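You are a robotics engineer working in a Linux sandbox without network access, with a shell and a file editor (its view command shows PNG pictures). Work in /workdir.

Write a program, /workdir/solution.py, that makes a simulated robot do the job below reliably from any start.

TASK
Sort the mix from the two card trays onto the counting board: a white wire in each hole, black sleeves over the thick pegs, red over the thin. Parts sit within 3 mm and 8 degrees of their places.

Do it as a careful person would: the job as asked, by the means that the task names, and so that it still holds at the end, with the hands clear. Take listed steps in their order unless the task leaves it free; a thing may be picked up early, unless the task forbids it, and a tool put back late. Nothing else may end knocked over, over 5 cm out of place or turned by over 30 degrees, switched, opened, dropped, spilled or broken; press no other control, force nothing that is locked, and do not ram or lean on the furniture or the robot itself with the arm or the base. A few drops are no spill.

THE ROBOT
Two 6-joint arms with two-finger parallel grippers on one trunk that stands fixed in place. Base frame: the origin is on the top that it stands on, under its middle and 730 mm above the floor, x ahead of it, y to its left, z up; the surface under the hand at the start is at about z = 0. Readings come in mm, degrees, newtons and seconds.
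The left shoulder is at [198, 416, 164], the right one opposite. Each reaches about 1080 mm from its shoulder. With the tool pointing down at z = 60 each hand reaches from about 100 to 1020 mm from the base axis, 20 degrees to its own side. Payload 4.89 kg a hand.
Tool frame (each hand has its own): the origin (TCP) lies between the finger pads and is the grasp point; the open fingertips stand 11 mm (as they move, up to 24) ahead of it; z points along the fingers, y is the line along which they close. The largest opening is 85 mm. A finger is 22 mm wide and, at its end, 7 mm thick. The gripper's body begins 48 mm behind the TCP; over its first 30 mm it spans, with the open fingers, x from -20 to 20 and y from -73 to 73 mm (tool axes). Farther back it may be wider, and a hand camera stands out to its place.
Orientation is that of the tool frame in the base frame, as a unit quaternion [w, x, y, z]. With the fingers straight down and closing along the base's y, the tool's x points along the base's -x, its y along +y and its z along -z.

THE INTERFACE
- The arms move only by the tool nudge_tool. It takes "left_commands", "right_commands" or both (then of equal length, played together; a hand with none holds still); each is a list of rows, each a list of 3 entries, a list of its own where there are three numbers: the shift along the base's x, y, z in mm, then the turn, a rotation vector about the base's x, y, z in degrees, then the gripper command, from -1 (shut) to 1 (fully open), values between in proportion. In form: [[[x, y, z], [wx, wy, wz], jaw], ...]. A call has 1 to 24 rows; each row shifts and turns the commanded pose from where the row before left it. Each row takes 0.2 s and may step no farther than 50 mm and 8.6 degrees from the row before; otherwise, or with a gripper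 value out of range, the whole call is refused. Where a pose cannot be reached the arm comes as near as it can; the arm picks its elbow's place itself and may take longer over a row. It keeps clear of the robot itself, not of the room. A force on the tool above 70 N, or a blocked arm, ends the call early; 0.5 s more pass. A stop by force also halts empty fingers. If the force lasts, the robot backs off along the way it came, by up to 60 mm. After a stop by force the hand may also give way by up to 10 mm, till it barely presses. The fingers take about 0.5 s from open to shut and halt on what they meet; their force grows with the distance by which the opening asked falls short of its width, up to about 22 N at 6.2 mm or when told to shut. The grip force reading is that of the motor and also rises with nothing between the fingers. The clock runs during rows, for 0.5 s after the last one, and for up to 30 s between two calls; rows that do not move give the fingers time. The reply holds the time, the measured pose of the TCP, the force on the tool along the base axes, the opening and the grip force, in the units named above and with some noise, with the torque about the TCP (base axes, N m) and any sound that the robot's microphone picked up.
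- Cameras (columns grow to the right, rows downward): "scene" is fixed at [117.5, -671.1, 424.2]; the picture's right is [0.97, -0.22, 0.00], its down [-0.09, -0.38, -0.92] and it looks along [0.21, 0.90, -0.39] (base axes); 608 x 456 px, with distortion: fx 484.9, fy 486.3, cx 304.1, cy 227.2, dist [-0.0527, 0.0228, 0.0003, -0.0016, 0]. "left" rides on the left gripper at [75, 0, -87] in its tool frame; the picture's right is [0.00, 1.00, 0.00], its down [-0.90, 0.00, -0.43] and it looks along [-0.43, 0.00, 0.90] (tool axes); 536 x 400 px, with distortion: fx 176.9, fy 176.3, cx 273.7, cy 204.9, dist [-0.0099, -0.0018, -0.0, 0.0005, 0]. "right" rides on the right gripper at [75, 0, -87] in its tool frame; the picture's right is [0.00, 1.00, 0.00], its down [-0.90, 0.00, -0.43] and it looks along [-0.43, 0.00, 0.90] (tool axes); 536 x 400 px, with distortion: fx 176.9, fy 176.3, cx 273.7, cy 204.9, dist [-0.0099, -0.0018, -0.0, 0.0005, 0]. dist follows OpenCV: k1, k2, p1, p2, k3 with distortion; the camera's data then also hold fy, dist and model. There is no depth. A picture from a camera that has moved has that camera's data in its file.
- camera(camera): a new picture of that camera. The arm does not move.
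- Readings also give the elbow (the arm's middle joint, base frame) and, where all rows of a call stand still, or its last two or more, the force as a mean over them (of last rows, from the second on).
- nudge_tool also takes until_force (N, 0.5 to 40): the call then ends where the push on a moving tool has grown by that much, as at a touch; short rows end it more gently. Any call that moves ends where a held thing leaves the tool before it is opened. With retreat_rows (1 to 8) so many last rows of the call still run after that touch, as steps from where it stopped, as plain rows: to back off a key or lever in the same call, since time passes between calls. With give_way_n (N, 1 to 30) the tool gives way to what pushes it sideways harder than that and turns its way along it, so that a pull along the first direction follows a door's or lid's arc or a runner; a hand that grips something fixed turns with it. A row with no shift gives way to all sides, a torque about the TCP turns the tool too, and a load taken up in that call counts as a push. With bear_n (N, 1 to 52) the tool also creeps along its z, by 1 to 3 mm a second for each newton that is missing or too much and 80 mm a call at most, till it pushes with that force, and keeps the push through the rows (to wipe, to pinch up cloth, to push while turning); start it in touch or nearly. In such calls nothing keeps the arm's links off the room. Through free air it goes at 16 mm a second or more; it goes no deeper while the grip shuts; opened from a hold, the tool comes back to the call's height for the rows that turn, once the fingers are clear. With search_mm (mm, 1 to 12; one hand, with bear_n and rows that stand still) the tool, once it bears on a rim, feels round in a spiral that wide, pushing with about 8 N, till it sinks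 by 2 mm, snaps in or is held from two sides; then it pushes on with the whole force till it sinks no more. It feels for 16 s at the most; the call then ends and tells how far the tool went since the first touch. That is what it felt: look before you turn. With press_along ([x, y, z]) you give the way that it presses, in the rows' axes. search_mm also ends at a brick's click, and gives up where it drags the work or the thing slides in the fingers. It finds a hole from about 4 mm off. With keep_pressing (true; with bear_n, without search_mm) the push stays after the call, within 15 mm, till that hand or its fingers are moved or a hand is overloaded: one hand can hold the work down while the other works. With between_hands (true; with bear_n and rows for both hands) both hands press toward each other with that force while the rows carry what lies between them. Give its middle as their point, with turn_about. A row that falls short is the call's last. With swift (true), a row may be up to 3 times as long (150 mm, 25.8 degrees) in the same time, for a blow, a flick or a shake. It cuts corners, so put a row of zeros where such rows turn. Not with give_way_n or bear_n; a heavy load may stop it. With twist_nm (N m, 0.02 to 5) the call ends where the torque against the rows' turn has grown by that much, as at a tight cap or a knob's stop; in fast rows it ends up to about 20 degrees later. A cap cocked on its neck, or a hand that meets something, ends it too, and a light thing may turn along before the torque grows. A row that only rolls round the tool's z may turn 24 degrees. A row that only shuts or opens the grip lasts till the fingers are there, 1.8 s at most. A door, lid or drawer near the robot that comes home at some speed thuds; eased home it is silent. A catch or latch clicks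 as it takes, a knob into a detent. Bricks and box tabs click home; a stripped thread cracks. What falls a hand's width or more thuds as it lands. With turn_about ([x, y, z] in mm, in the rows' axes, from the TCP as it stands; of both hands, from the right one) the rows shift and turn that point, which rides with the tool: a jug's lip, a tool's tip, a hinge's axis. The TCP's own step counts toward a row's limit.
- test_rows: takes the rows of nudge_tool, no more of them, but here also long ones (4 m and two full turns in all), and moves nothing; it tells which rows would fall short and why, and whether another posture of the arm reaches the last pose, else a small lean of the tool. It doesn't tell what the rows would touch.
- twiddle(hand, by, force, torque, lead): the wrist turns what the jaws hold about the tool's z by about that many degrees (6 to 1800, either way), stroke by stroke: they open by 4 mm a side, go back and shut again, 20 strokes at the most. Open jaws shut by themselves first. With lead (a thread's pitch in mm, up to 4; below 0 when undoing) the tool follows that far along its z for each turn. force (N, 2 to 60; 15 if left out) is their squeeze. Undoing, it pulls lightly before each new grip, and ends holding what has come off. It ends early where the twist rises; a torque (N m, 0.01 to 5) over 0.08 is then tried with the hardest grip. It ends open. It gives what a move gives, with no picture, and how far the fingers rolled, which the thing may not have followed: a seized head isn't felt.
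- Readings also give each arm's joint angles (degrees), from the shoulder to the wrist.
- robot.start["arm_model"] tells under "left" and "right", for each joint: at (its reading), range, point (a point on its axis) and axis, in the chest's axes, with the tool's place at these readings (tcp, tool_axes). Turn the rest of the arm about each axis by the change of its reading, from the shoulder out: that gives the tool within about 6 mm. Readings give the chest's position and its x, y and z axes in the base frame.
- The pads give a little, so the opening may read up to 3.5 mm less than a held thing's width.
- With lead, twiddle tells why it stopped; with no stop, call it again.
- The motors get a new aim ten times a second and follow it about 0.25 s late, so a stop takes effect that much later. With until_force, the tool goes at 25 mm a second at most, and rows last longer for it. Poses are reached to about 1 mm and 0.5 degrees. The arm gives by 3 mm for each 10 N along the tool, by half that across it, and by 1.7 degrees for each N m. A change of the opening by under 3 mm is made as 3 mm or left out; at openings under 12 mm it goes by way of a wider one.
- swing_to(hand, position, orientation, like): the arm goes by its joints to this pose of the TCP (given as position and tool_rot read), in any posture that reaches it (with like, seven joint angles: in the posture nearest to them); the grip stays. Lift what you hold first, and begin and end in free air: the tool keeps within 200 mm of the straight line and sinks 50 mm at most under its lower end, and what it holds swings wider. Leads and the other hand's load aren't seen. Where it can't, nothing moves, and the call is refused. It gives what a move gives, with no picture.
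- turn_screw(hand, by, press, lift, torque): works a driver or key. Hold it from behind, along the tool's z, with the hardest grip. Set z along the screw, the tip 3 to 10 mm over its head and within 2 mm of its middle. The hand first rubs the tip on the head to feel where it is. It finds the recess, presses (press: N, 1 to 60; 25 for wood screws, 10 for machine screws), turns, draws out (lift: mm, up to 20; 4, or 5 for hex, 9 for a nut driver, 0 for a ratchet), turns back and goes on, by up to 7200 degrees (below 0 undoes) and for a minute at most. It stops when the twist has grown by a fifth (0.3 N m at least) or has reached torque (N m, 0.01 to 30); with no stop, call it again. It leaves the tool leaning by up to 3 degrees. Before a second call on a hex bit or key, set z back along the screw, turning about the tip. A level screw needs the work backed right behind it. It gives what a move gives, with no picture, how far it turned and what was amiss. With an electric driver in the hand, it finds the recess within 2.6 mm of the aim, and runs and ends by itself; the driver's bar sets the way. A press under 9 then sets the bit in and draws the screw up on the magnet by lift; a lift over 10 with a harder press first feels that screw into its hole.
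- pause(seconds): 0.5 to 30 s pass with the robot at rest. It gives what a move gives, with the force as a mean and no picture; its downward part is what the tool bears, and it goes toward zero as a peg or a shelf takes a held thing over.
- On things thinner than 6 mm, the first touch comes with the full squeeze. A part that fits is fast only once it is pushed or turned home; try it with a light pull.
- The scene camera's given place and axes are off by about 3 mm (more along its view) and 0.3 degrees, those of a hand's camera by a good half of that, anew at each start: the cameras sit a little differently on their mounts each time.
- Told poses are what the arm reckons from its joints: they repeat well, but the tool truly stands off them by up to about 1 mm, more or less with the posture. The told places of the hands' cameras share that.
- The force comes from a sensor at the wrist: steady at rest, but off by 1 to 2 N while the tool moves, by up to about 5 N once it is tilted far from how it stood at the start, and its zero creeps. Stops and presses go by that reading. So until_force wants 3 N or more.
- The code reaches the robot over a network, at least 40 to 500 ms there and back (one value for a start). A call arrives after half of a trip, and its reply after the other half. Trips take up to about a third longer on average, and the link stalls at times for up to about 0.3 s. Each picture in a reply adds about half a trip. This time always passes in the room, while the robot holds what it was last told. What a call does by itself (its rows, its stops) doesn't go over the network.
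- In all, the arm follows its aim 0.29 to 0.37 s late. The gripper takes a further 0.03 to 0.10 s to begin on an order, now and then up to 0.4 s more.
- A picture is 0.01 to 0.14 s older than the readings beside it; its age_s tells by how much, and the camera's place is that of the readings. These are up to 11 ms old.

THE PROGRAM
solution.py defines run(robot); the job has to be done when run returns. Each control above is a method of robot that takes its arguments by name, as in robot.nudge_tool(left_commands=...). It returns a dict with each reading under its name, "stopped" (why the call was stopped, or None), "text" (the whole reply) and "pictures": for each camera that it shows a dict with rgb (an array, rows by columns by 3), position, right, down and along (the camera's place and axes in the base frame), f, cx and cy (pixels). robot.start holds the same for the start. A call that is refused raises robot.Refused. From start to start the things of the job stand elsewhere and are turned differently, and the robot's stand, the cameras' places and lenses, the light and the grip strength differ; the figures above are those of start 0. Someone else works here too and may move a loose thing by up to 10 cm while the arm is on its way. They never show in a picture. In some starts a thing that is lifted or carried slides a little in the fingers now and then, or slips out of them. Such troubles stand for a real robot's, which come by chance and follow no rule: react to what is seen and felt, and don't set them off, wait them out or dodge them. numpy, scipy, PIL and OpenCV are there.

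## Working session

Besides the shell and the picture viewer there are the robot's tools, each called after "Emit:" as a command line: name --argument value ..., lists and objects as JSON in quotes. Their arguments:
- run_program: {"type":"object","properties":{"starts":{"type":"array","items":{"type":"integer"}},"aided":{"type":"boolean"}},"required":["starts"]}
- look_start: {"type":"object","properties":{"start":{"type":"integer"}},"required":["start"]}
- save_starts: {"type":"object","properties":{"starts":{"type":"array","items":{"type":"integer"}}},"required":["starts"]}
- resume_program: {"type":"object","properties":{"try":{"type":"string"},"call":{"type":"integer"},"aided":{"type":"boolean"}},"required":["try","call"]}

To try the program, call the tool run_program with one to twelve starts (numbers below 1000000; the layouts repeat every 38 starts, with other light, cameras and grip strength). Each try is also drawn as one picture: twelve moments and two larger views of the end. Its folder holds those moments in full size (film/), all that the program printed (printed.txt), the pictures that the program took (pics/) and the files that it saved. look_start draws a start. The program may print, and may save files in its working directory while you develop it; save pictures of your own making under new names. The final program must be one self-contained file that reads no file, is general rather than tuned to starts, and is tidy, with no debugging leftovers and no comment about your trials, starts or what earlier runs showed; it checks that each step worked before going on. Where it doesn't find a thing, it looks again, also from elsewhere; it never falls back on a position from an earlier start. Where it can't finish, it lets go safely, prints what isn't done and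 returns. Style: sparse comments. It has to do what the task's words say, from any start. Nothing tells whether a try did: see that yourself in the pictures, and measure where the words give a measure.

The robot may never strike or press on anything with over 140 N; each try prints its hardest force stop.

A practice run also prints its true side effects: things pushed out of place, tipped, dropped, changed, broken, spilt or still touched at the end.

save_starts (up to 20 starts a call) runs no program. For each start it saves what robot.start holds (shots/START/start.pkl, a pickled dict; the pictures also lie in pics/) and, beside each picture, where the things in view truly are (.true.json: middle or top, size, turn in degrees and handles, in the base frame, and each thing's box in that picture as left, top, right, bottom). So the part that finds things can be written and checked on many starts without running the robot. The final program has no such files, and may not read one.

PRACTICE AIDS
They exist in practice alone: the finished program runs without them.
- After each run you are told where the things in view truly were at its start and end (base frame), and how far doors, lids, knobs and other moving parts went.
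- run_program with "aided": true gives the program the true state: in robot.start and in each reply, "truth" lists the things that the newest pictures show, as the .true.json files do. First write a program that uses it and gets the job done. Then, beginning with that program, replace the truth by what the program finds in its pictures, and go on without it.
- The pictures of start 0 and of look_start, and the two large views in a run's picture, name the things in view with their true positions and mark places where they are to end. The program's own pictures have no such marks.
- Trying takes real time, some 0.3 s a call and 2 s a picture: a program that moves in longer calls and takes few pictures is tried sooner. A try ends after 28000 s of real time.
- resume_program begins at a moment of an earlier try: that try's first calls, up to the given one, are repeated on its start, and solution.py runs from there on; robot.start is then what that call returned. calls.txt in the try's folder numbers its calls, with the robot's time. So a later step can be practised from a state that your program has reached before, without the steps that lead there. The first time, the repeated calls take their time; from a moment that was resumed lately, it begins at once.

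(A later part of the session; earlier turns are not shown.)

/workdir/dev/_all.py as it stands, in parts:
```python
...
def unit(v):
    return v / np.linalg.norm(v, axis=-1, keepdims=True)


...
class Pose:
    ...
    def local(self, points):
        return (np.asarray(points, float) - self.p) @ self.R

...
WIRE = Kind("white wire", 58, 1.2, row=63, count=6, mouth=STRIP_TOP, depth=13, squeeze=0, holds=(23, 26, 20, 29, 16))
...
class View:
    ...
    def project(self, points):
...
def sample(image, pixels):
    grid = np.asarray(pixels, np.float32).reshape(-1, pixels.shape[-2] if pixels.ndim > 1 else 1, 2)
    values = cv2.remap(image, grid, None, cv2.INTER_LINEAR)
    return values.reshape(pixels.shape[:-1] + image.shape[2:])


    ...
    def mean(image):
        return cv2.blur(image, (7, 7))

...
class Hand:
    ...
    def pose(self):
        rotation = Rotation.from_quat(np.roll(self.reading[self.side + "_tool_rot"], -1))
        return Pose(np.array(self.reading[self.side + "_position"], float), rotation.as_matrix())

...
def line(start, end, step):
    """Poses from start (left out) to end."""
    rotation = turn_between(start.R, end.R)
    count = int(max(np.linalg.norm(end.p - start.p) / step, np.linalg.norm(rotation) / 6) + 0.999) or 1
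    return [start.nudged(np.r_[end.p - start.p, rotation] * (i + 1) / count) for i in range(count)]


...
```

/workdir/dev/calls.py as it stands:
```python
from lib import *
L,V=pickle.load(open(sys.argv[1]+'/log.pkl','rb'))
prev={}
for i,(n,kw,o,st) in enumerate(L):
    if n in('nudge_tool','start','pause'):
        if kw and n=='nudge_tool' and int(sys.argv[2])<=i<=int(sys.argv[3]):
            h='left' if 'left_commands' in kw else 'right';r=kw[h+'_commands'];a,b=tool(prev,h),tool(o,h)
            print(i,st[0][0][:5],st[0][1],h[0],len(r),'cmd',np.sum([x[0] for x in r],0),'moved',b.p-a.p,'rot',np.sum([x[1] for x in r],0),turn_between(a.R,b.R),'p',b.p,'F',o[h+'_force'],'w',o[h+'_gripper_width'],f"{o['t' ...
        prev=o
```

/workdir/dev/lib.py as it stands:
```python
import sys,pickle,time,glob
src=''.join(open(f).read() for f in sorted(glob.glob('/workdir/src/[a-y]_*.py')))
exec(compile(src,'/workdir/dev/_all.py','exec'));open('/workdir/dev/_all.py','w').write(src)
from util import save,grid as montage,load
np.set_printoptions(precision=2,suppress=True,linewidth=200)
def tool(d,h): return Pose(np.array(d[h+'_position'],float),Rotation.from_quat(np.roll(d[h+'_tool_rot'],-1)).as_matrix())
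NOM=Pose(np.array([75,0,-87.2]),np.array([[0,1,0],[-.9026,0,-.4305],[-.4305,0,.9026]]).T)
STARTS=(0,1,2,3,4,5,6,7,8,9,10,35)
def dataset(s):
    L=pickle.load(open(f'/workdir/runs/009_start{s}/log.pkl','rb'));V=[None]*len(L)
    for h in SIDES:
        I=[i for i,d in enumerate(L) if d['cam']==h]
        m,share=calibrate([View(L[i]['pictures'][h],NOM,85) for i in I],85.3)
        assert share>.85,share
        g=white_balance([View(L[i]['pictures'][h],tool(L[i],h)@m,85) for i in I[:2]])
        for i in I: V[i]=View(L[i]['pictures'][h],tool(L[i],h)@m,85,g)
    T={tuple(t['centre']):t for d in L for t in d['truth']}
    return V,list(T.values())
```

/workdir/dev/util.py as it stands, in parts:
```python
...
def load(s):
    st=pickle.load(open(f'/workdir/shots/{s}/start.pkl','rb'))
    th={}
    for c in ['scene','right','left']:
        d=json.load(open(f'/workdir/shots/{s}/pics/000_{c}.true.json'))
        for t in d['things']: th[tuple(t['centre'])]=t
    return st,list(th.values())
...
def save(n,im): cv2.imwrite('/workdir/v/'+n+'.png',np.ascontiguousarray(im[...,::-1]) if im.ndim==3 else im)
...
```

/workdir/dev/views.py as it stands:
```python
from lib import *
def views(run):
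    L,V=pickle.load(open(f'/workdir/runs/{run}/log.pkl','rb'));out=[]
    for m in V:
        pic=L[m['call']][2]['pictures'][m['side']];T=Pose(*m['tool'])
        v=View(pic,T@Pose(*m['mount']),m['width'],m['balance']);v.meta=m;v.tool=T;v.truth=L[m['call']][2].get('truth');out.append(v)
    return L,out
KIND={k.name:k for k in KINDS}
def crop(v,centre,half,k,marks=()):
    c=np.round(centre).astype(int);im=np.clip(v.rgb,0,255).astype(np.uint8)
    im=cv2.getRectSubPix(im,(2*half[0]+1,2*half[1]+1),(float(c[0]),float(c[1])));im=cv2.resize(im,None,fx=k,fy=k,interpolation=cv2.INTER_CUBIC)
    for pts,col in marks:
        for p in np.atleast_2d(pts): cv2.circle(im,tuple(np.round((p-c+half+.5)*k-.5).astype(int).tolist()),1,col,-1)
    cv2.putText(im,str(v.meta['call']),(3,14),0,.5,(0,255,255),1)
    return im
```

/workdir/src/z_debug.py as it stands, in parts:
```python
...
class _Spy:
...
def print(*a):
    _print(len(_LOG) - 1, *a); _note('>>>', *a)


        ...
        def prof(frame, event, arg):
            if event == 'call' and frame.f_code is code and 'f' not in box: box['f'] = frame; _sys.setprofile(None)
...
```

```bash
cd /workdir; for s in 1 2 3; do echo == $s; grep -v "white" runs/017_start$s/notes.txt | awk '/black/{f=1} f' | cut -c1-190; done
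```

```text
== 1
[168 287s] PICK r black [ 210. -180.   10.] az -126 lean 34 hold 8 w 9.7 explained=0.73 error=0.05 truth-est(tool) [-1.56  0.37  1.17] tilt 89
[183 312s]     ins 0 push=[-0.5  0.4  0.6] depth 8.8/9.0 end [-0.03  0.27]
[186 316s]   PLACE azimuth=75 share=0.78 y -21.0 board [0.59 1.26 0.11] hover truth-est(tool) [-1.7   0.06  0.82] tilt 1 truth [384. 179.  29.] tilt 0
[196 331s] PICK r black [ 235. -117.   10.] az -89 lean 34 hold 8 w 10.0 explained=0.77 error=0.07 truth-est(tool) [-2.22 -0.53  1.34] tilt 91
[203 346s]     ins 0  depth 8.9/9.0 end [ 0.23 -0.55]
[206 349s]   PLACE azimuth=75 share=0.68 y -63.0 board [0.81 1.48 0.16] hover truth-est(tool) [-2.58 -0.    1.16] tilt 179 truth [383. 137.  29.] tilt 180
[216 366s] PICK r black [ 372. -134.   10.] az 32 lean 34 hold 8 w 10.5 explained=0.71 error=0.17 truth-est(tool) [-2.82 -0.2   1.55] tilt 91
[226 384s]     ins 0  depth 8.1/9.0 end [-0.49 -0.63]
[229 387s]   PLACE azimuth=70 share=0.71 y -105.0 board [1.07 0.53 0.12] hover truth-est(tool) [-2.58 -0.18  1.75] tilt 179 truth [383.  95.  29.] tilt 180
[239 406s] PICK l black [377. 436.  10.] az -105 lean 34 hold 8 w 9.2 explained=0.78 error=0.25 
[239 406s] >>> the fingers missed the black sleeve
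[244 412s] SCAN [380. 446.  56.] [0, 2, 4] [([297.0, -144.0], -24), ([313.0, 499.0], 1)]
[253 429s] PICK l black [244. 534.  10.] az -122 lean 34 hold 8 w 8.1 explained=0.78 error=0.26 
[253 429s] >>> the fingers missed the black sleeve
[259 438s] SCAN [250. 543.  56.] [0, 2, 4] [([297.0, -144.0], -24), ([310.0, 499.0], 1)]
[270 456s] PICK l black [372. 468.  10.] az 168 lean 34 hold 8 w 10.5 explained=0.71 error=0.55 truth-est(tool) [-3.02  0.52  2.31] tilt 90
[279 472s]     ins 0  depth 8.8/9.0 end [-0.13  0.68]
[282 476s]   PLACE azimuth=-80 share=0.87 y 63.0 board [ 1.2  -0.4   0.72] hover truth-est(tool) [-2.55  0.24  1.92] tilt 0 truth [383. 263.  29.] tilt 0
[292 491s] PICK l black [376. 566.  10.] az 111 lean 34 hold 8 w 10.0 explained=0.81 error=0.85 truth-est(tool) [-1.35  0.8   1.51] tilt 89
[301 508s]     ins 0  depth 9.2/9.0 end [-0.07  0.18]
[304 512s]   PLACE azimuth=-85 share=0.86 y 105.0 board [ 1.19 -0.09  0.4 ] hover truth-est(tool) [-2.06  0.83  0.76] tilt 1 truth [383. 305.  29.] tilt 0
[304 512s] >>> no grasp black sleeve
[314 526s] PICK l red s [242. 457.   8.] az 126 lean 34 hold 5 w 7.6 explained=0.88 error=0.55 truth-est(tool) [ 1.23  0.32 -0.43] tilt 90
[325 552s]     ins 0  depth 8.8/9.0 end [-0.47  0.22]
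[328 555s]   PLACE azimuth=30 share=0.96 y 21.0 board [ 1.86 -0.42  0.03] hover truth-est(tool) [ 1.02 -0.63 -0.7 ] tilt 1 truth [333. 221.  26.] tilt 0
[339 572s] PICK l red s [377. 502.   8.] az -129 lean 34 hold 5 w 7.3 explained=0.88 error=0.24 truth-est(tool) [ 0.86  0.7  -0.37] tilt 90
[349 591s]     ins 0  depth 9.1/9.0 end [0.58 0.19]
[352 594s]   PLACE azimuth=-90 share=0.95 y 63.0 board [ 1.34 -0.07 -0.08] hover truth-est(tool) [ 1.38  0.53 -1.09] tilt 3 truth [333. 263.  26.] tilt 0
[363 612s] PICK r red s [264. -56.   8.] az 47 lean 28 hold 5 w 7.6 explained=0.86 error=0.14 truth-est(tool) [ 1.13 -0.34 -0.95] tilt 90
[371 629s]     ins 0  depth 8.9/9.0 end [0.38 0.08]
[374 632s]   PLACE azimuth=85 share=0.81 y -21.0 board [0.65 0.64 1.12] hover truth-est(tool) [ 1.12  0.62 -1.14] tilt 179 truth [333. 179.  26.] tilt 180
[384 648s] PICK r red s [ 344. -207.    8.] az -64 lean 34 hold 5 w 7.6 explained=0.92 error=0.14 truth-est(tool) [ 0.67 -0.25 -0.1 ] tilt 90
[392 664s]     ins 0  depth 9.2/9.0 end [ 0.2  -0.19]
[395 667s]   PLACE azimuth=80 share=0.78 y -63.0 board [1.32 0.18 0.68] hover truth-est(tool) [0.23 0.05 0.41] tilt 179 truth [333. 136.  26.] tilt 180
[398 675s] >>> real 308 cpu 42
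== 2
[163 289s] PICK l black [488. 450.  10.] az 55 lean 34 hold 8 w 9.2 explained=0.68 error=-0.06 
[163 289s] >>> the fingers missed the black sleeve
[168 294s] SCAN [482. 441.  55.] [0, 5, 4] [([452.0, 537.0], -22), ([245.0, -102.0], 33)]
[177 311s] PICK l black [406. 594.  10.] az -144 lean 34 hold 8 w 9.2 explained=0.78 error=-0.55 
[177 311s] >>> the fingers missed the black sleeve
[183 320s] SCAN [414. 600.  55.] [0, 5, 4] [([454.0, 535.0], -22), ([245.0, -102.0], 33)]
[193 336s] PICK l black [539. 572.  10.] az 89 lean 34 hold 8 w 10.0 explained=0.72 error=-0.17 truth-est(tool) [-2.9  -0.14  1.18] tilt 88
[200 351s]     ins 0  depth 9.4/9.0 end [-0.02 -0.08]
[203 354s]   PLACE azimuth=-85 share=0.85 y 63.0 board [ 0.19  1.   -0.65] hover truth-est(tool) [-2.1  -0.12  1.75] tilt 2 truth [383. 263.  29.] tilt 0
[211 369s] PICK l black [580. 433.   6.] az 27 lean 34 hold 8 w 10.8 explained=0.74 error=0.03 
[211 369s] >>> something slipped in the left hand
[213 370s] >>> Traceback (most recent call last):
  File "solution.py", line 1236, in work
    self.place(grasp.hand, self.pick(grasp))
                           ~~~~~~~~~^^^^^^^
  File "solution.py", line 1320, in wrapped
    try: return fn(self, *a, **k)
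                ~~^^^^^^^^^^^^^^^
  File "solution.py", line 1149, in pick
    hand.grip(kind.squeeze)
    ~~~~~~~~~^^^^^^^^^^^^^^
  File "solution.py", line 869, in grip
    self.play([], rest=3)
    ~~~~~~~~~^^^^^^^^^^^^
  File "solution.py", line 857, in play
    raise Slip(f"something slipped in the {self.side} hand")
<run_path>.Slip: something slipped in the left hand

During handling of the above exception, another exception occurred:

Traceback (most recent call last):
  File "solution.py", line 1372, in run
    try: _run(_Spy(robot))
         ~~~~^^^^^^^^^^^^^
  File "solution.py", line 1245, in run
    job.work()
    ~~~~~~~~^^
  File "solution.py", line 1240, in work
    self.recover(grasp.hand)
    ~~~~~~~~~~~~^^^^^^^^^^^^
  File "solution.py", line 1215, in recover
    hand.shift(25 * Z)
    ~~~~~~~~~~^^^^^^^^
  File "solution.py", line 872, in shift
    return self.play(line(self.pose, self.pose.moved(way), step), **options)
           ~~~~~~~~~^^^^^^^^^^^^^^^^^^^^^^^^^^^^^^^^^^^^^^^^^^^^^^^^^^^^^^^^
  File "solution.py", line 857, in play
    raise Slip(f"something slipped in the {self.side} hand")
<run_path>.Slip: something slipped in the left hand

[213 370s] >>> real 176 cpu 29
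== 3
[171 331s] PICK r black [ 251. -208.   10.] az -90 lean 34 hold 8 w 9.2 explained=0.75 error=0.07 
[171 331s] >>> the fingers missed the black sleeve
[176 336s] SCAN [ 252. -198.   56.] [0, 5, 4] [([304.0, -131.0], 10), ([386.0, 521.0], -23)]
[184 353s] PICK r black [363. -77.  10.] az -119 lean 34 hold 8 w 9.2 explained=0.74 error=-0.23 
[184 353s] >>> something slipped in the right hand
[189 359s] SCAN [368. -68.  56.] [0, 5, 4] [([307.0, -131.0], 10), ([386.0, 521.0], -23)]
[200 380s] PICK r black [ 267. -206.   10.] az -173 lean 34 hold 8 w 10.0 explained=0.8 error=-0.16 truth-est(tool) [-4.84 -0.4   2.99] tilt 89
[211 407s]     ins 0  depth 8.7/9.0 end [-0.08 -0.45]
[214 410s]   PLACE azimuth=75 share=0.71 y -63.0 board [ 1.91 -0.32 -0.49] hover truth-est(tool) [-4.48 -0.76  2.93] tilt 1 truth [383. 137.  29.] tilt 0
[222 427s] PICK r black [ 239. -142.   10.] az -54 lean 34 hold 8 w 10.4 explained=0.87 error=-0.04 
[222 427s] >>> something slipped in the right hand
[227 432s] SCAN [ 232. -133.   56.] [0, 5, 4] [([306.0, -132.0], 10), ([386.0, 521.0], -23)]
[235 448s] PICK r black [373. -87.  10.] az -100 lean 34 hold 8 w 9.2 explained=0.73 error=0.06 
[235 448s] >>> the fingers missed the black sleeve
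[240 454s] SCAN [375. -76.  56.] [0, 4, 4] [([310.0, -131.0], 10), ([386.0, 521.0], -23)]
[248 469s] PICK r black [ 238. -141.   10.] az -52 lean 34 hold 8 w 9.2 explained=0.87 error=-0.06 
[248 469s] >>> the fingers missed the black sleeve
[253 474s] SCAN [ 231. -133.   56.] [0, 4, 4] [([306.0, -132.0], 10), ([386.0, 521.0], -23)]
[263 494s] PICK r black [231. -69.  10.] az 171 lean 34 hold 8 w 9.6 explained=0.53 error=-0.34 truth-est(tool) [-2.87 -0.08 -3.84] tilt 71
[275 523s]     ins 0 push=[-1.5 -4.3  2.1] depth 8.6/9.0 end [-0.71 -1.23]
[278 527s]   PLACE azimuth=70 share=0.72 y -105.0 board [ 1.84  0.04 -0.45] hover truth-est(tool) [-1.86 -0.11 -4.14] tilt 161 truth [378.  81.  29.] tilt 180
[289 552s] PICK l black [341. 581.  10.] az -144 lean 34 hold 8 w 9.2 explained=0.83 error=0.48 
[289 552s] >>> the fingers missed the black sleeve
[295 561s] SCAN [349. 587.  56.] [0, 2, 4] [([306.0, -132.0], 10), ([386.0, 522.0], -23)]
[303 577s] PICK l black [474. 557.  10.] az 89 lean 34 hold 8 w 10.0 explained=0.74 error=0.84 
[303 577s] >>> something slipped in the left hand
[308 582s] SCAN [474. 546.  57.] [0, 2, 4] [([306.0, -132.0], 10), ([387.0, 520.0], -22)]
[316 599s] PICK l black [423. 437.  10.] az -130 lean 34 hold 8 w 9.2 explained=0.75 error=0.63 
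[316 599s] >>> the fingers missed the black sleeve
[321 605s] SCAN [430. 445.  56.] [0, 2, 4] [([306.0, -132.0], 10), ([387.0, 522.0], -23)]
[323 612s] PICK l black [536. 518.   6.] az 121 lean 34 hold 8 w 19.6 explained=0.29 
[323 612s] >>> the black sleeve isn't where it was
[328 619s] SCAN [542. 509.  84.] [0, 2, 4] [([306.0, -132.0], 10), ([419.0, 507.0], -23)]
[336 634s] PICK l black [557. 414.   6.] az -17 lean 34 hold 8 w 9.2 explained=0.87 error=1.24 
[336 634s] >>> the fingers missed the black sleeve
[341 639s] SCAN [546. 418.  53.] [0, 1, 4] [([306.0, -132.0], 10), ([417.0, 508.0], -24)]
[352 660s] PICK l red s [447. 497.   8.] az -154 lean 39 hold 5 w 7.5 explained=0.84 error=0.81 truth-est(tool) [ 2.29 -0.63  0.16] tilt 89
[387 724s]     ins 4 push=[-0.5  0.8  3.6] depth 8.6/9.0 end [-1.81  3.58]
[390 728s]   PLACE azimuth=100 share=0.86 y 21.0 board [0.92 0.17 0.18] hover truth-est(tool) [ 2.69  0.43 -0.89] tilt 1 truth [330. 226.  26.] tilt 0
[401 751s] PICK r red s [ 375. -155.    8.] az 149 lean 34 hold 5 w 7.5 explained=0.84 error=-0.24 truth-est(tool) [ 1.51 -0.19 -1.  ] tilt 90
[412 776s]     ins 0  depth 9.0/9.0 end [-0.22 -0.19]
[415 780s]   PLACE azimuth=80 share=0.8 y -21.0 board [ 2.18 -0.01 -0.98] hover truth-est(tool) [ 2.48 -0.31 -0.93] tilt 1 truth [333. 179.  26.] tilt 0
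[425 797s] PICK r red s [220. -75.   8.] az -102 lean 34 hold 5 w 7.5 explained=0.9 error=0.06 truth-est(tool) [-0.13 -0.38 -0.74] tilt 89
[434 816s]     ins 0  depth 9.0/9.0 end [-0.01  0.01]
[437 819s]   PLACE azimuth=80 share=0.8 y -63.0 board [ 1.85  0.16 -0.1 ] hover truth-est(tool) [ 1.02  0.11 -0.  ] tilt 2 truth [333. 137.  26.] tilt 0
[438 826s] >>> no grasp red sleeve
[440 829s] >>> real 373 cpu 56
```

```bash
cd /workdir; python - <<'E'
import pickle
for s in range(4):
    L,V=pickle.load(open(f'runs/017_start{s}/log.pkl','rb'))
    for i,(n,kw,o,st) in enumerate(L):
        if n=='nudge_tool':
            h='left' if 'left_commands' in kw else 'right'
            r=kw[h+'_commands']; j=(r[-1][2]+1)*42.5
            if abs(j-9)<.01 and st[0][0]=='pick':
                print(s,i,h[0],len(r),'w',o[h+'_gripper_width'],'gf',o[h+'_grip_force'],'F',o[h+'_force'],round(o['t']-L[i-1][2]['t'],1),(o['stopped'] or '')[:100])
E
```

```text
0 173 r 3 w 9.7 gf 5.7 F [2.0, 0.6, 0.4] 1.9 
0 174 r 7 w 9.7 gf 5.6 F [0.5, 0.0, 0.0] 2.5 
0 193 r 3 w 10.5 gf 2.5 F [1.1, -0.1, 0.0] 1.8 
0 194 r 7 w 10.5 gf 3.0 F [1.1, -0.2, -0.9] 2.4 
0 216 r 3 w 10.0 gf 3.6 F [2.3, -0.8, -0.6] 1.9 
0 217 r 7 w 10.0 gf 3.2 F [1.0, -1.0, -1.0] 2.5 
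0 238 l 3 w 9.7 gf 5.7 F [0.9, 1.2, -0.6] 2.0 
0 239 l 7 w 9.7 gf 5.9 F [0.6, 1.1, -0.7] 2.4 
0 268 l 3 w 9.7 gf 6.1 F [-1.1, -0.4, 0.5] 2.0 
0 269 l 7 w 9.7 gf 6.1 F [-1.2, -0.8, -0.4] 2.4 
0 304 l 3 w 10.0 gf 3.0 F [0.6, 0.4, -0.1] 1.8 
0 305 l 7 w 10.0 gf 2.8 F [0.4, 0.6, -0.8] 2.5 
1 166 r 3 w 9.7 gf 6.3 F [-0.5, -1.2, 1.1] 1.7 
1 167 r 7 w 9.7 gf 5.7 F [-0.5, -1.1, 0.0] 2.0 
1 194 r 3 w 10.0 gf 3.6 F [0.2, -2.1, 0.6] 1.4 
1 195 r 7 w 10.0 gf 3.7 F [0.5, -2.4, 0.1] 2.1 
1 214 r 3 w 10.5 gf 2.5 F [0.8, -0.7, -0.1] 1.9 
1 215 r 7 w 10.5 gf 2.9 F [0.9, -0.6, -0.3] 2.0 
1 239 l 3 w 9.2 gf 6.5 F [0.8, 0.9, 0.0] 1.7 
1 253 l 3 w 8.1 gf 16.6 F [1.2, 1.3, 4.5] 2.0 
1 268 l 3 w 10.5 gf 2.7 F [0.0, 0.4, 0.4] 1.4 
1 269 l 7 w 10.5 gf 3.3 F [-0.3, 0.2, 0.8] 2.1 
1 290 l 3 w 10.0 gf 3.2 F [-0.6, -1.3, -1.1] 1.4 
1 291 l 7 w 10.0 gf 3.1 F [-0.8, -1.6, -1.0] 2.1 
2 163 l 3 w 9.2 gf 7.1 F [-1.3, -0.5, 0.9] 1.7 
2 177 l 3 w 9.2 gf 6.8 F [0.1, 0.5, 2.0] 1.7 
2 191 l 3 w 10.0 gf 4.0 F [-2.1, -0.9, 0.0] 1.5 
2 192 l 7 w 10.0 gf 3.8 F [-1.5, -0.4, 0.0] 2.1 
2 211 l 3 w 10.8 gf 1.3 F [-0.9, -1.8, 0.0] 1.9 stopped in row 3 (left hand): the held thing left the tool; the commanded pose is now the measured o
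3 171 r 3 w 9.2 gf 8.4 F [0.7, -1.0, -0.4] 1.9 
3 184 r 3 w 9.2 gf 13.5 F [0.4, -1.2, -0.5] 2.0 stopped in row 3 (right hand): the held thing left the tool; the commanded pose is now the measured 
3 198 r 3 w 10.0 gf 3.9 F [0.0, -1.5, 1.4] 1.6 
3 199 r 7 w 10.0 gf 4.0 F [-0.1, -0.8, 0.9] 2.3 
3 222 r 3 w 10.4 gf 2.5 F [-0.3, -0.7, 1.4] 2.2 stopped in row 3 (right hand): the held thing left the tool; the commanded pose is now the measured 
3 235 r 3 w 9.2 gf 7.5 F [0.1, -1.0, -0.1] 1.8 
3 248 r 3 w 9.2 gf 7.1 F [-0.1, -0.3, 0.3] 1.9 
3 261 r 3 w 9.6 gf 7.5 F [0.1, -0.6, 1.8] 1.9 
3 262 r 7 w 9.6 gf 7.4 F [0.5, -0.6, 1.1] 2.3 
3 289 l 3 w 9.2 gf 8.3 F [0.7, -0.4, -1.7] 1.9 
3 303 l 3 w 10.0 gf 4.0 F [-2.0, 1.2, -0.8] 1.8 stopped in row 3 (left hand): the held thing left the tool; the commanded pose is now the measured o
3 316 l 3 w 9.2 gf 7.9 F [-0.1, -0.4, -0.7] 1.6 
3 336 l 3 w 9.2 gf 8.9 F [-0.8, -0.8, 1.5] 1.7 
```

```bash
cd /workdir; python - <<'E'
import pickle,numpy as np
L,V=pickle.load(open('runs/017_start3/log.pkl','rb'))
for i in (295,298,308,311,321,323,324,326,328,331,341,438,439):
    o=L[i][2]; T=o.get('truth')
    print(i,L[i][0],L[i][3] and L[i][3][0],o.get('left_position'), T and [(t['name'][:5],t['centre'],t.get('tilt')) for t in T if t['centre'][1]>330])
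print(L[321][2]['truth'][0])
E
cd dev; python calls.py ../runs/017_start3 318 330 | cut -c1-250
```

```text
295 camera ('look_down', 993) None [('black', [472.0, 558.0, 10.0], 90), ('red p', [449.0, 498.0, 8.0], 90), ('black', [421.0, 437.0, 10.0], 90), ('black', [402.0, 588.0, 235.0], 54), ('red p', [307.0, 509.0, 8.0], 90), ('card ', [385.0, 521.0, 10.0], 0), ('ename', [680.0, 780.0, 40.0], 0)]
298 test_rows ('pick', 1133) None [('black', [472.0, 558.0, 10.0], 90), ('red p', [449.0, 498.0, 8.0], 90), ('black', [421.0, 437.0, 10.0], 90), ('black', [384.0, 613.0, 10.0], 90), ('red p', [307.0, 509.0, 8.0], 90), ('card ', [385.0, 521.0, 10.0], 0), ('ename', [680.0, 780.0, 40.0], 0)]
308 camera ('look_down', 993) None [('black', [526.0, 546.0, 235.0], 56), ('red p', [449.0, 498.0, 8.0], 90), ('black', [421.0, 437.0, 10.0], 90), ('black', [385.0, 613.0, 10.0], 90), ('red p', [307.0, 509.0, 8.0], 90), ('card ', [385.0, 521.0, 10.0], 0), ('ename', [680.0, 780.0, 40.0], 0)]
311 test_rows ('pick', 1133) None [('black', [537.0, 516.0, 6.0], 90), ('red p', [449.0, 498.0, 8.0], 90), ('black', [421.0, 437.0, 10.0], 90), ('black', [385.0, 613.0, 10.0], 90), ('red p', [307.0, 509.0, 8.0], 90), ('card ', [385.0, 521.0, 10.0], 0)]
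321 camera ('look_down', 993) None [('black', [537.0, 516.0, 6.0], 90), ('red p', [449.0, 498.0, 8.0], 90), ('black', [483.0, 445.0, 235.0], 54), ('black', [385.0, 612.0, 10.0], 90), ('red p', [307.0, 509.0, 8.0], 90), ('card ', [386.0, 521.0, 10.0], 0)]
323 camera ('pick', 1128) None [('black', [537.0, 516.0, 6.0], 90), ('red p', [449.0, 498.0, 8.0], 90), ('black', [556.0, 415.0, 6.0], 90), ('black', [385.0, 612.0, 10.0], 90), ('red p', [307.0, 509.0, 8.0], 90), ('card ', [386.0, 521.0, 10.0], 0), ('ename', [680.0, 780.0, 40.0], 0)]
324 camera ('recover', 1214) None [('black', [537.0, 516.0, 6.0], 90), ('red p', [449.0, 498.0, 8.0], 90), ('black', [556.0, 415.0, 6.0], 90), ('black', [385.0, 612.0, 10.0], 90), ('red p', [307.0, 509.0, 8.0], 90), ('card ', [386.0, 521.0, 10.0], 0), ('ename', [680.0, 780.0, 40.0], 0)]
326 camera ('recover', 1216) None [('black', [537.0, 516.0, 6.0], 90), ('red p', [449.0, 498.0, 8.0], 90), ('black', [556.0, 415.0, 6.0], 90), ('black', [385.0, 612.0, 10.0], 90), ('red p', [307.0, 509.0, 8.0], 90), ('card ', [386.0, 521.0, 10.0], 0), ('ename', [680.0, 780.0, 40.0], 0)]
328 camera ('look_down', 993) None [('black', [537.0, 516.0, 6.0], 90), ('red p', [449.0, 498.0, 8.0], 90), ('black', [556.0, 415.0, 6.0], 90), ('black', [385.0, 612.0, 10.0], 90), ('red p', [307.0, 509.0, 8.0], 90), ('card ', [386.0, 521.0, 10.0], 0), ('ename', [680.0, 780.0, 40.0], 0)]
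331 test_rows ('pick', 1133) None [('black', [537.0, 516.0, 6.0], 90), ('red p', [449.0, 498.0, 8.0], 90), ('black', [556.0, 415.0, 6.0], 90), ('black', [385.0, 612.0, 10.0], 90), ('red p', [307.0, 509.0, 8.0], 90), ('card ', [386.0, 521.0, 10.0], 0)]
341 camera ('look_down', 993) None [('black', [537.0, 516.0, 6.0], 90), ('red p', [449.0, 498.0, 8.0], 90), ('black', [598.0, 418.0, 236.0], 56), ('black', [385.0, 612.0, 10.0], 90), ('red p', [307.0, 509.0, 8.0], 90), ('card ', [386.0, 521.0, 10.0], 0)]
438 nudge_tool ('make_way', 981) [345.2, 539.3, 419.9] [('black', [537.0, 516.0, 6.0], 90), ('black', [430.0, 396.0, 10.0], 90), ('black', [385.0, 612.0, 10.0], 90), ('red p', [307.0, 509.0, 8.0], 90), ('card ', [386.0, 521.0, 10.0], 0)]
439 nudge_tool [] [344.6, 540.4, 419.8] [('black', [537.0, 516.0, 6.0], 90), ('black', [430.0, 396.0, 10.0], 90), ('black', [385.0, 612.0, 10.0], 90), ('red p', [307.0, 509.0, 8.0], 90), ('card ', [386.0, 521.0, 10.0], 0)]
{'name': 'white wire offcut', 'centre': [437.0, 306.0, 43.0], 'size': [2.0, 2.0, 58.0], 'yaw': -85.0, 'tilt': 2, 'foot_top_z': [14.0, 72.0]}
318 recov 1215 l 1 cmd [ 0.  0. 25.] moved [-0.5 -0.4 24.2] rot [0. 0. 0.] [ 0.11  0.02 -0.08] p [429.6 444.6  56. ] F [-0.1, -0.1, -1.5] w 9.2 1.5s 
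320 look_ 992 l 20 cmd [ 55.   0. 204.] moved [ 55.1   0.2 204.3] rot [ 51.5    4.59 122.62] [ 37.91  17.79 126.16] p [484.7 444.8 260.3] F [-0.4, -0.2, 0.2] w 9.2 5.2s 
322 pick 1127 l 19 cmd [  56.64   63.45 -201.55] moved [  56.9   63.7 -201.7] rot [ 49.11 -10.43 112.87] [ 36.   -20.11 116.51] p [541.6 508.5  58.6] F [-1.6, 1.4, -1.6] w 19.6 7.2s 
325 recov 1215 l 1 cmd [ 0.  0. 25.] moved [-0.1  0.5 25.2] rot [0. 0. 0.] [-0.15 -0.04  0.01] p [541.5 509.   83.8] F [-1.0, 1.2, -1.4] w 19.6 1.7s 
327 look_ 992 l 19 cmd [ 55.    0.  176.2] moved [ 55.4  -0.5 175.8] rot [ -49.77   10.17 -112.92] [ -36.2    20.56 -116.58] p [596.9 508.5 259.6] F [-0.4, -0.3, 0.1] w 19.6 5.1s 
329 pick 1127 l 12 cmd [ -50.65  -90.53 -200.85] moved [ -50.5  -90.4 -200.3] rot [ -5.02 -34.44 -16.02] [ -5.45 -34.28 -16.84] p [546.4 418.1  59.3] F [-0.9, -0.8, 1.7] w 19.6 5.7s 
```

```bash
cd /workdir; cp solution.py dev/solution_debug_017.py; cat > solution.py <<'E'
import numpy as np
def run(robot):
    def grip(w,n=3):
        o=robot.nudge_tool(right_commands=[[[0,0,0],[0,0,0],w/42.5-1]]*n)
        return o
    out=open('notes.txt','w')
    for pre,ask in ((14.5,11),(14,10.5),(13.5,10),(20,11),(20,10.5),(20,10),(13,9.5),(13,9)):
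        s=[]
        for k in range(6):
            grip(20);a=grip(pre)['right_gripper_width']
            o=grip(ask,4)
            o2=grip(ask,2)
            s.append(f"{a}>{o['right_gripper_width']}/{o['right_grip_force']}{'!' if o['stopped'] else ''}>{o2['right_gripper_width']}/{o2['right_grip_force']}{'!' if o2['stopped'] else ''}")
        print(pre,ask,*s);print(pre,ask,*s,file=out)
    grip(20)
E
```

```text
(no output)
```

Emit:
resume_program --try "017_start3" --call 183 --aided true

```text
start 3: the program ran to its end; ended at 659 s after 193 calls; force stops 0; side effects: none; picture: runs/018_start3/film.png
truly, at the start (base frame, mm): white wire offcut middle [412.0, 582.0, 13.0], turned 159.0 degrees; black rubber sleeve middle [472.0, 558.0, 10.0], turned 178.0 degrees; red plastic sleeve middle [449.0, 498.0, 8.0], turned 177.0 degrees; white wire offcut middle [384.0, 524.0, 13.0], turned -24.0 degrees; black rubber sleeve middle [420.0, 437.0, 10.0], turned 178.0 degrees; black rubber sleeve middle [338.0, 580.0, 10.0], turned 178.0 degrees; white wire offcut middle [362.0, 462.0, 13.0], turned 158.0 degrees; red plastic sleeve middle [307.0, 509.0, 8.0], turned 178.0 degrees; red plastic sleeve middle [227.0, -75.0, 8.0], turned 29.0 degrees; white wire offcut middle [292.0, -68.0, 13.0], turned 29.0 degrees; black rubber sleeve middle [361.0, -78.0, 10.0], turned 29.0 degrees; black rubber sleeve middle [238.0, -142.0, 10.0], turned 29.0 degrees; white wire offcut middle [306.0, -132.0, 13.0], turned -171.0 degrees; red plastic sleeve middle [376.0, -154.0, 8.0], turned 29.0 degrees; white wire offcut middle [314.0, -194.0, 13.0], turned 12.0 degrees; black rubber sleeve middle [250.0, -209.0, 10.0], turned 29.0 degrees
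truly, at the end (base frame, mm): white wire offcut middle [437.0, 306.0, 43.0], turned -85.0 degrees; black rubber sleeve middle [472.0, 558.0, 10.0], turned -165.0 degrees; red plastic sleeve middle [449.0, 498.0, 8.0], turned -164.0 degrees; white wire offcut middle [437.0, 221.0, 43.0], turned 23.0 degrees; black rubber sleeve middle [420.0, 437.0, 10.0], turned -165.0 degrees; black rubber sleeve middle [338.0, 580.0, 10.0], turned -165.0 degrees; white wire offcut middle [438.0, 263.0, 43.0], turned -95.0 degrees; red plastic sleeve middle [307.0, 509.0, 8.0], turned -165.0 degrees; red plastic sleeve middle [226.0, -76.0, 8.0], turned 26.0 degrees; white wire offcut middle [436.0, 95.0, 43.0], turned 70.0 degrees; black rubber sleeve middle [361.0, -79.0, 10.0], turned -29.0 degrees; black rubber sleeve middle [238.0, -143.0, 10.0], turned 26.0 degrees; white wire offcut middle [437.0, 179.0, 43.0], turned 80.0 degrees; red plastic sleeve middle [375.0, -155.0, 8.0], turned 26.0 degrees; white wire offcut middle [437.0, 136.0, 43.0], turned 75.0 degrees; black rubber sleeve middle [262.0, -205.0, 10.0], turned -81.0 degrees
14.5 11 14.8>11.2/0.5>11.2/0.0 14.8>11.6/1.2>11.6/0.7 14.4>11.6/0.7>11.6/0.8 14.4>11.2/1.3>11.2/1.2 14.8>11.2/1.0>11.2/1.0 14.4>11.6/0.6>11.6/0.4
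14 10.5 14.4>11.2/1.3>11.2/1.2 14.0>11.2/0.8>11.2/2.1 14.4>10.8/1.7>10.8/1.2 13.7>11.2/0.7>11.2/1.2 14.0>10.8/1.1>10.8/1.8 13.7>11.2/1.2>11.2/1.3
13.5 10 14.0>10.8/1.4>10.8/1.8 13.7>10.4/2.6>10.4/2.6 13.3>10.8/1.5>10.8/1.5 13.7>10.4/2.0>10.4/2.4 13.3>9.2/9.3>9.2/8.7 13.7>10.4/2.7>10.4/1.9
20 11 20.4>11.6/1.0>11.6/1.2 19.6>11.2/0.6>11.2/0.8 20.0>11.2/1.0>11.2/0.7 20.4>11.6/0.9>11.6/0.4 19.6>10.8/1.4>10.8/0.9 20.0>11.2/0.7>11.2/0.9
20 10.5 20.0>10.8/1.6>10.8/2.0 19.6>11.2/1.2>11.2/1.2 20.0>10.8/1.6>10.8/1.9 19.6>11.2/0.9>11.2/1.2 20.0>11.2/1.0>11.2/1.1 20.4>10.8/1.4>10.8/1.3
20 10 19.6>10.4/2.1>10.4/2.0 20.4>9.2/8.9>9.2/8.2 19.6>10.4/2.4>10.4/2.7 20.4>9.2/9.3>9.2/8.3 19.6>10.4/2.7>10.4/2.4 20.4>10.8/1.8>10.8/1.4
13 9.5 12.7>10.4/2.7>10.4/2.8 13.3>10.4/3.7>10.0/3.3 12.7>10.8/1.3!>10.4/2.8 13.3>10.0/3.2>10.0/3.9 12.7>10.8/2.1!>10.8/1.6 13.7>10.4/2.6>10.4/3.5
13 9 13.3>10.0/4.4>10.0/4.5 12.7>10.4/2.6>10.4/2.4 13.3>10.0/4.0>10.0/3.6 12.7>10.8/1.5!>10.4/2.9 13.3>10.0/4.4>10.0/4.3 12.7>10.4/1.4!>10.0/3.6
```

```bash
cd /workdir/dev; cat util.py | head -40; cat > t11.py <<'E'
from views import *
L,V=views('017_start0')
ims=[]
for v in V:
    m=v.meta
    if m['held'] and 'load' in m:
        k,c,a=m['load'];K=KIND[k]
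        if len([i for i in ims if i[0]==k])>=4: continue
        P=v.tool
        ends=v.project(P(np.array([c-a*K.length/2,c+a*K.length/2])))
        ims.append((k,crop(v,v.project(P([[0,0,24]]))[0],(40,40),4,[(ends,(0,255,0))])))
save(montage([i for _,i in ims],4),'inhand') if False else None
from PIL import Image
rows=[np.hstack([i for _,i in ims[r*4:r*4+4]]) for r in range(3)]
Image.fromarray(np.vstack(rows)).save('/workdir/v/inhand.png')
E
python t11.py
```

```text
import json,pickle,numpy as np,cv2
def load(s):
    st=pickle.load(open(f'/workdir/shots/{s}/start.pkl','rb'))
    th={}
    for c in ['scene','right','left']:
        d=json.load(open(f'/workdir/shots/{s}/pics/000_{c}.true.json'))
        for t in d['things']: th[tuple(t['centre'])]=t
    return st,list(th.values())
def proj(p,P):
    P=np.asarray(P,float)
    R=np.array([p['right'],p['down'],p['along']])
    c=(P-np.array(p['position']))@R.T
    z=np.where(c[...,2]>1,c[...,2],np.nan)
    x=c[...,0]/z;y=c[...,1]/z
    k1,k2,p1,p2,k3=p['dist'];r2=x*x+y*y
    r2=np.where(r2>4.5,np.nan,r2)
    g=1+k1*r2+k2*r2**2+k3*r2**3
    xd=x*g+2*p1*x*y+p2*(r2+2*x*x);yd=y*g+p1*(r2+2*y*y)+2*p2*x*y
    return np.stack([p['f']*xd+p['cx'],p['fy']*yd+p['cy']],-1)
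def top(p,x0,x1,y0,y1,z,res):
    xs=np.arange(x1,x0,-res);ys=np.arange(y1,y0,-res)
    X,Y=np.meshgrid(xs,ys,indexing='ij')
    uv=np.nan_to_num(proj(p,np.stack([X,Y,np.full_like(X,z,dtype=float)],-1)),nan=-10).astype(np.float32)
    return cv2.remap(p['rgb'],uv[...,0],uv[...,1],cv2.INTER_CUBIC)
def save(n,im): cv2.imwrite('/workdir/v/'+n+'.png',np.ascontiguousarray(im[...,::-1]) if im.ndim==3 else im)
def grid(ims,n):
    h=max(i.shape[0] for i in ims);w=max(i.shape[1] for i in ims)
    ims=[np.pad(i,((0,h-i.shape[0]),(0,w-i.shape[1]),(0,0))) for i in ims]
    while len(ims)%n: ims.append(np.zeros_like(ims[0]))
    return np.vstack([np.hstack(ims[i:i+n]) for i in range(0,len(ims),n)])
```

View /workdir/v/inhand.png

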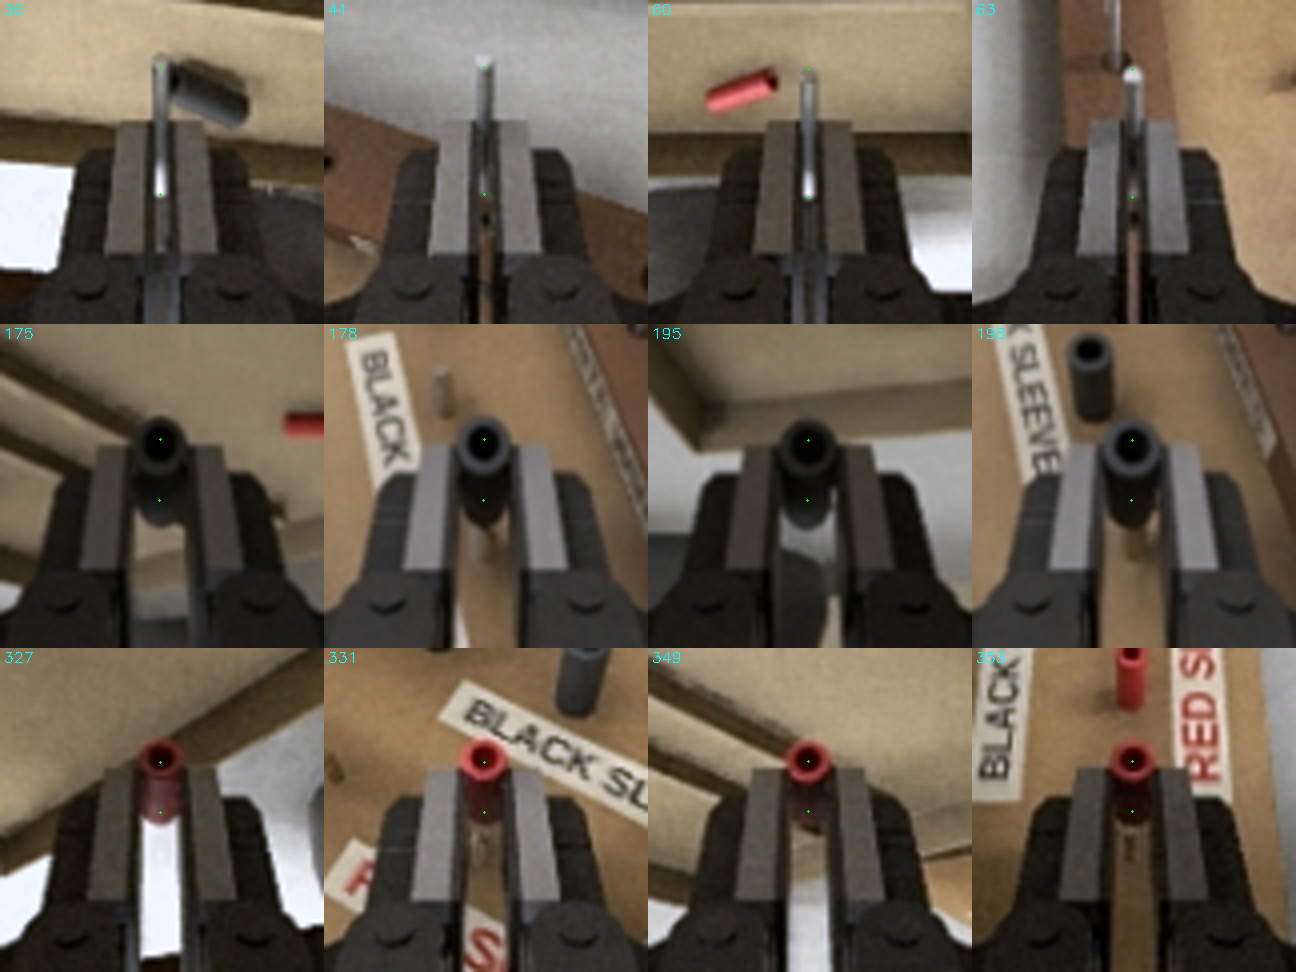

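```bash
cd /workdir/dev; cat > t12.py <<'E'
from views import *
import matplotlib; matplotlib.use('Agg'); import matplotlib.pyplot as plt
want=sys.argv[1]
items=[]
for s in range(4):
    L,V=views(f'017_start{s}')
    for v in V:
        m=v.meta
        if m['held'] and 'load' in m and m['load'][0].startswith(want): items.append((s,v))
items=items[:24] if want!='white' else items[::2]
fig,ax=plt.subplots(6,4,figsize=(16,12))
for (s,v),a in zip(items,ax.flat):
    k,c,ax_=v.meta['load'];K=KIND[k];P=v.tool
    n=np.cross(Y,ax_)
    eye=P.local(v.pose.p)
    # profile in the plane through the load's centre, square to the line of sight
    ray=unit((c-eye)*[1,0,1]);down=np.cross(ray,Y)
    t=np.arange(-24,24,.2)
    pts=c+t[:,None,None]*down+np.linspace(-.35,.35,5)[:,None]*K.radius*Y
    rgb=sample(v.rgb,v.project(P(pts))).mean(1)
    for j,col in enumerate('rgb'): a.plot(t,rgb[:,j],col,lw=.8)
    def tt(p):
        d=p-eye;return (d@down)/(d@ray)*((c-eye)@ray)
    tr=min(v.truth,key=lambda q:np.linalg.norm(np.array(q['centre'])-P(c)));ct=P.local(tr['centre'])
    for cc,ls in ((c,':'),(ct,'-')):
        e=[tt(cc+ax_*K.length/2*u+n*K.radius*w) for u in(-1,1) for w in(-1,1)]
        a.axvline(min(e),color='k',ls=ls,lw=.7);a.axvline(max(e),color='k',ls=ls,lw=.7)
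    a.set_title(f"{s}:{v.meta['call']} {v.meta['fn']}",fontsize=8,pad=1);a.tick_params(labelsize=6)
plt.tight_layout();plt.savefig('/workdir/v/prof.png',dpi=85)
E
python t12.py black
```

```text
Traceback (most recent call last):
  File "/workdir/dev/t12.py", line 2, in <module>
    import matplotlib; matplotlib.use('Agg'); import matplotlib.pyplot as plt
    ^^^^^^^^^^^^^^^^^
ModuleNotFoundError: No module named 'matplotlib'
```

```bash
cd /workdir/dev; cat > t12.py <<'E'
from views import *
want=sys.argv[1]
items=[]
for s in range(4):
    L,V=views(f'017_start{s}')
    for v in V:
        m=v.meta
        if m['held'] and 'load' in m and m['load'][0].startswith(want): items.append((s,v))
items=items[:28] if want!='white' else items[:48]
ims=[]
for (s,v) in items:
    k,c,ax_=v.meta['load'];K=KIND[k];P=v.tool
    n=np.cross(Y,ax_)
    eye=P.local(v.pose.p)
    ray=unit((c-eye)*[1,0,1]);down=np.cross(ray,Y)
    t=np.arange(-22,22,.1);ys=np.arange(-4.5,4.5,.1) if K is not WIRE else np.arange(-2.5,2.5,.1)
    pts=c+t[:,None,None]*down+ys[:,None]*Y
    rgb=sample(v.rgb,v.project(P(pts)))
    im=(255*(rgb/255).clip(0,1)**.6).astype(np.uint8).copy()
    def tt(p):
        d=p-eye;return (d@down)/(d@ray)*((c-eye)@ray)
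    tr=min(v.truth,key=lambda q:np.linalg.norm(np.array(q['centre'])-P(c)));ct=P.local(tr['centre'])
    for cc,col,x in ((c,(0,255,0),0),(ct,(0,255,255),len(ys)-14)):
        e=[tt(cc+ax_*K.length/2*u+n*K.radius*w) for u in(-1,1) for w in(-1,1)]
        for q in (min(e),max(e)): cv2.line(im,(x,int((q+22)*10)),(x+12,int((q+22)*10)),col,1)
    cv2.putText(im,f"{s}:{v.meta['call']}",(1,12),0,.38,(255,255,0),1)
    ims.append(np.pad(im,((0,2),(0,2),(0,0))))
save('prof',montage(ims,14 if want!='white' else 24))
E
python t12.py black && cp ../v/prof.png ../v/prof_b.png && python t12.py red && cp ../v/prof.png ../v/prof_r.png && python t12.py white
```

```text
(no output)
```

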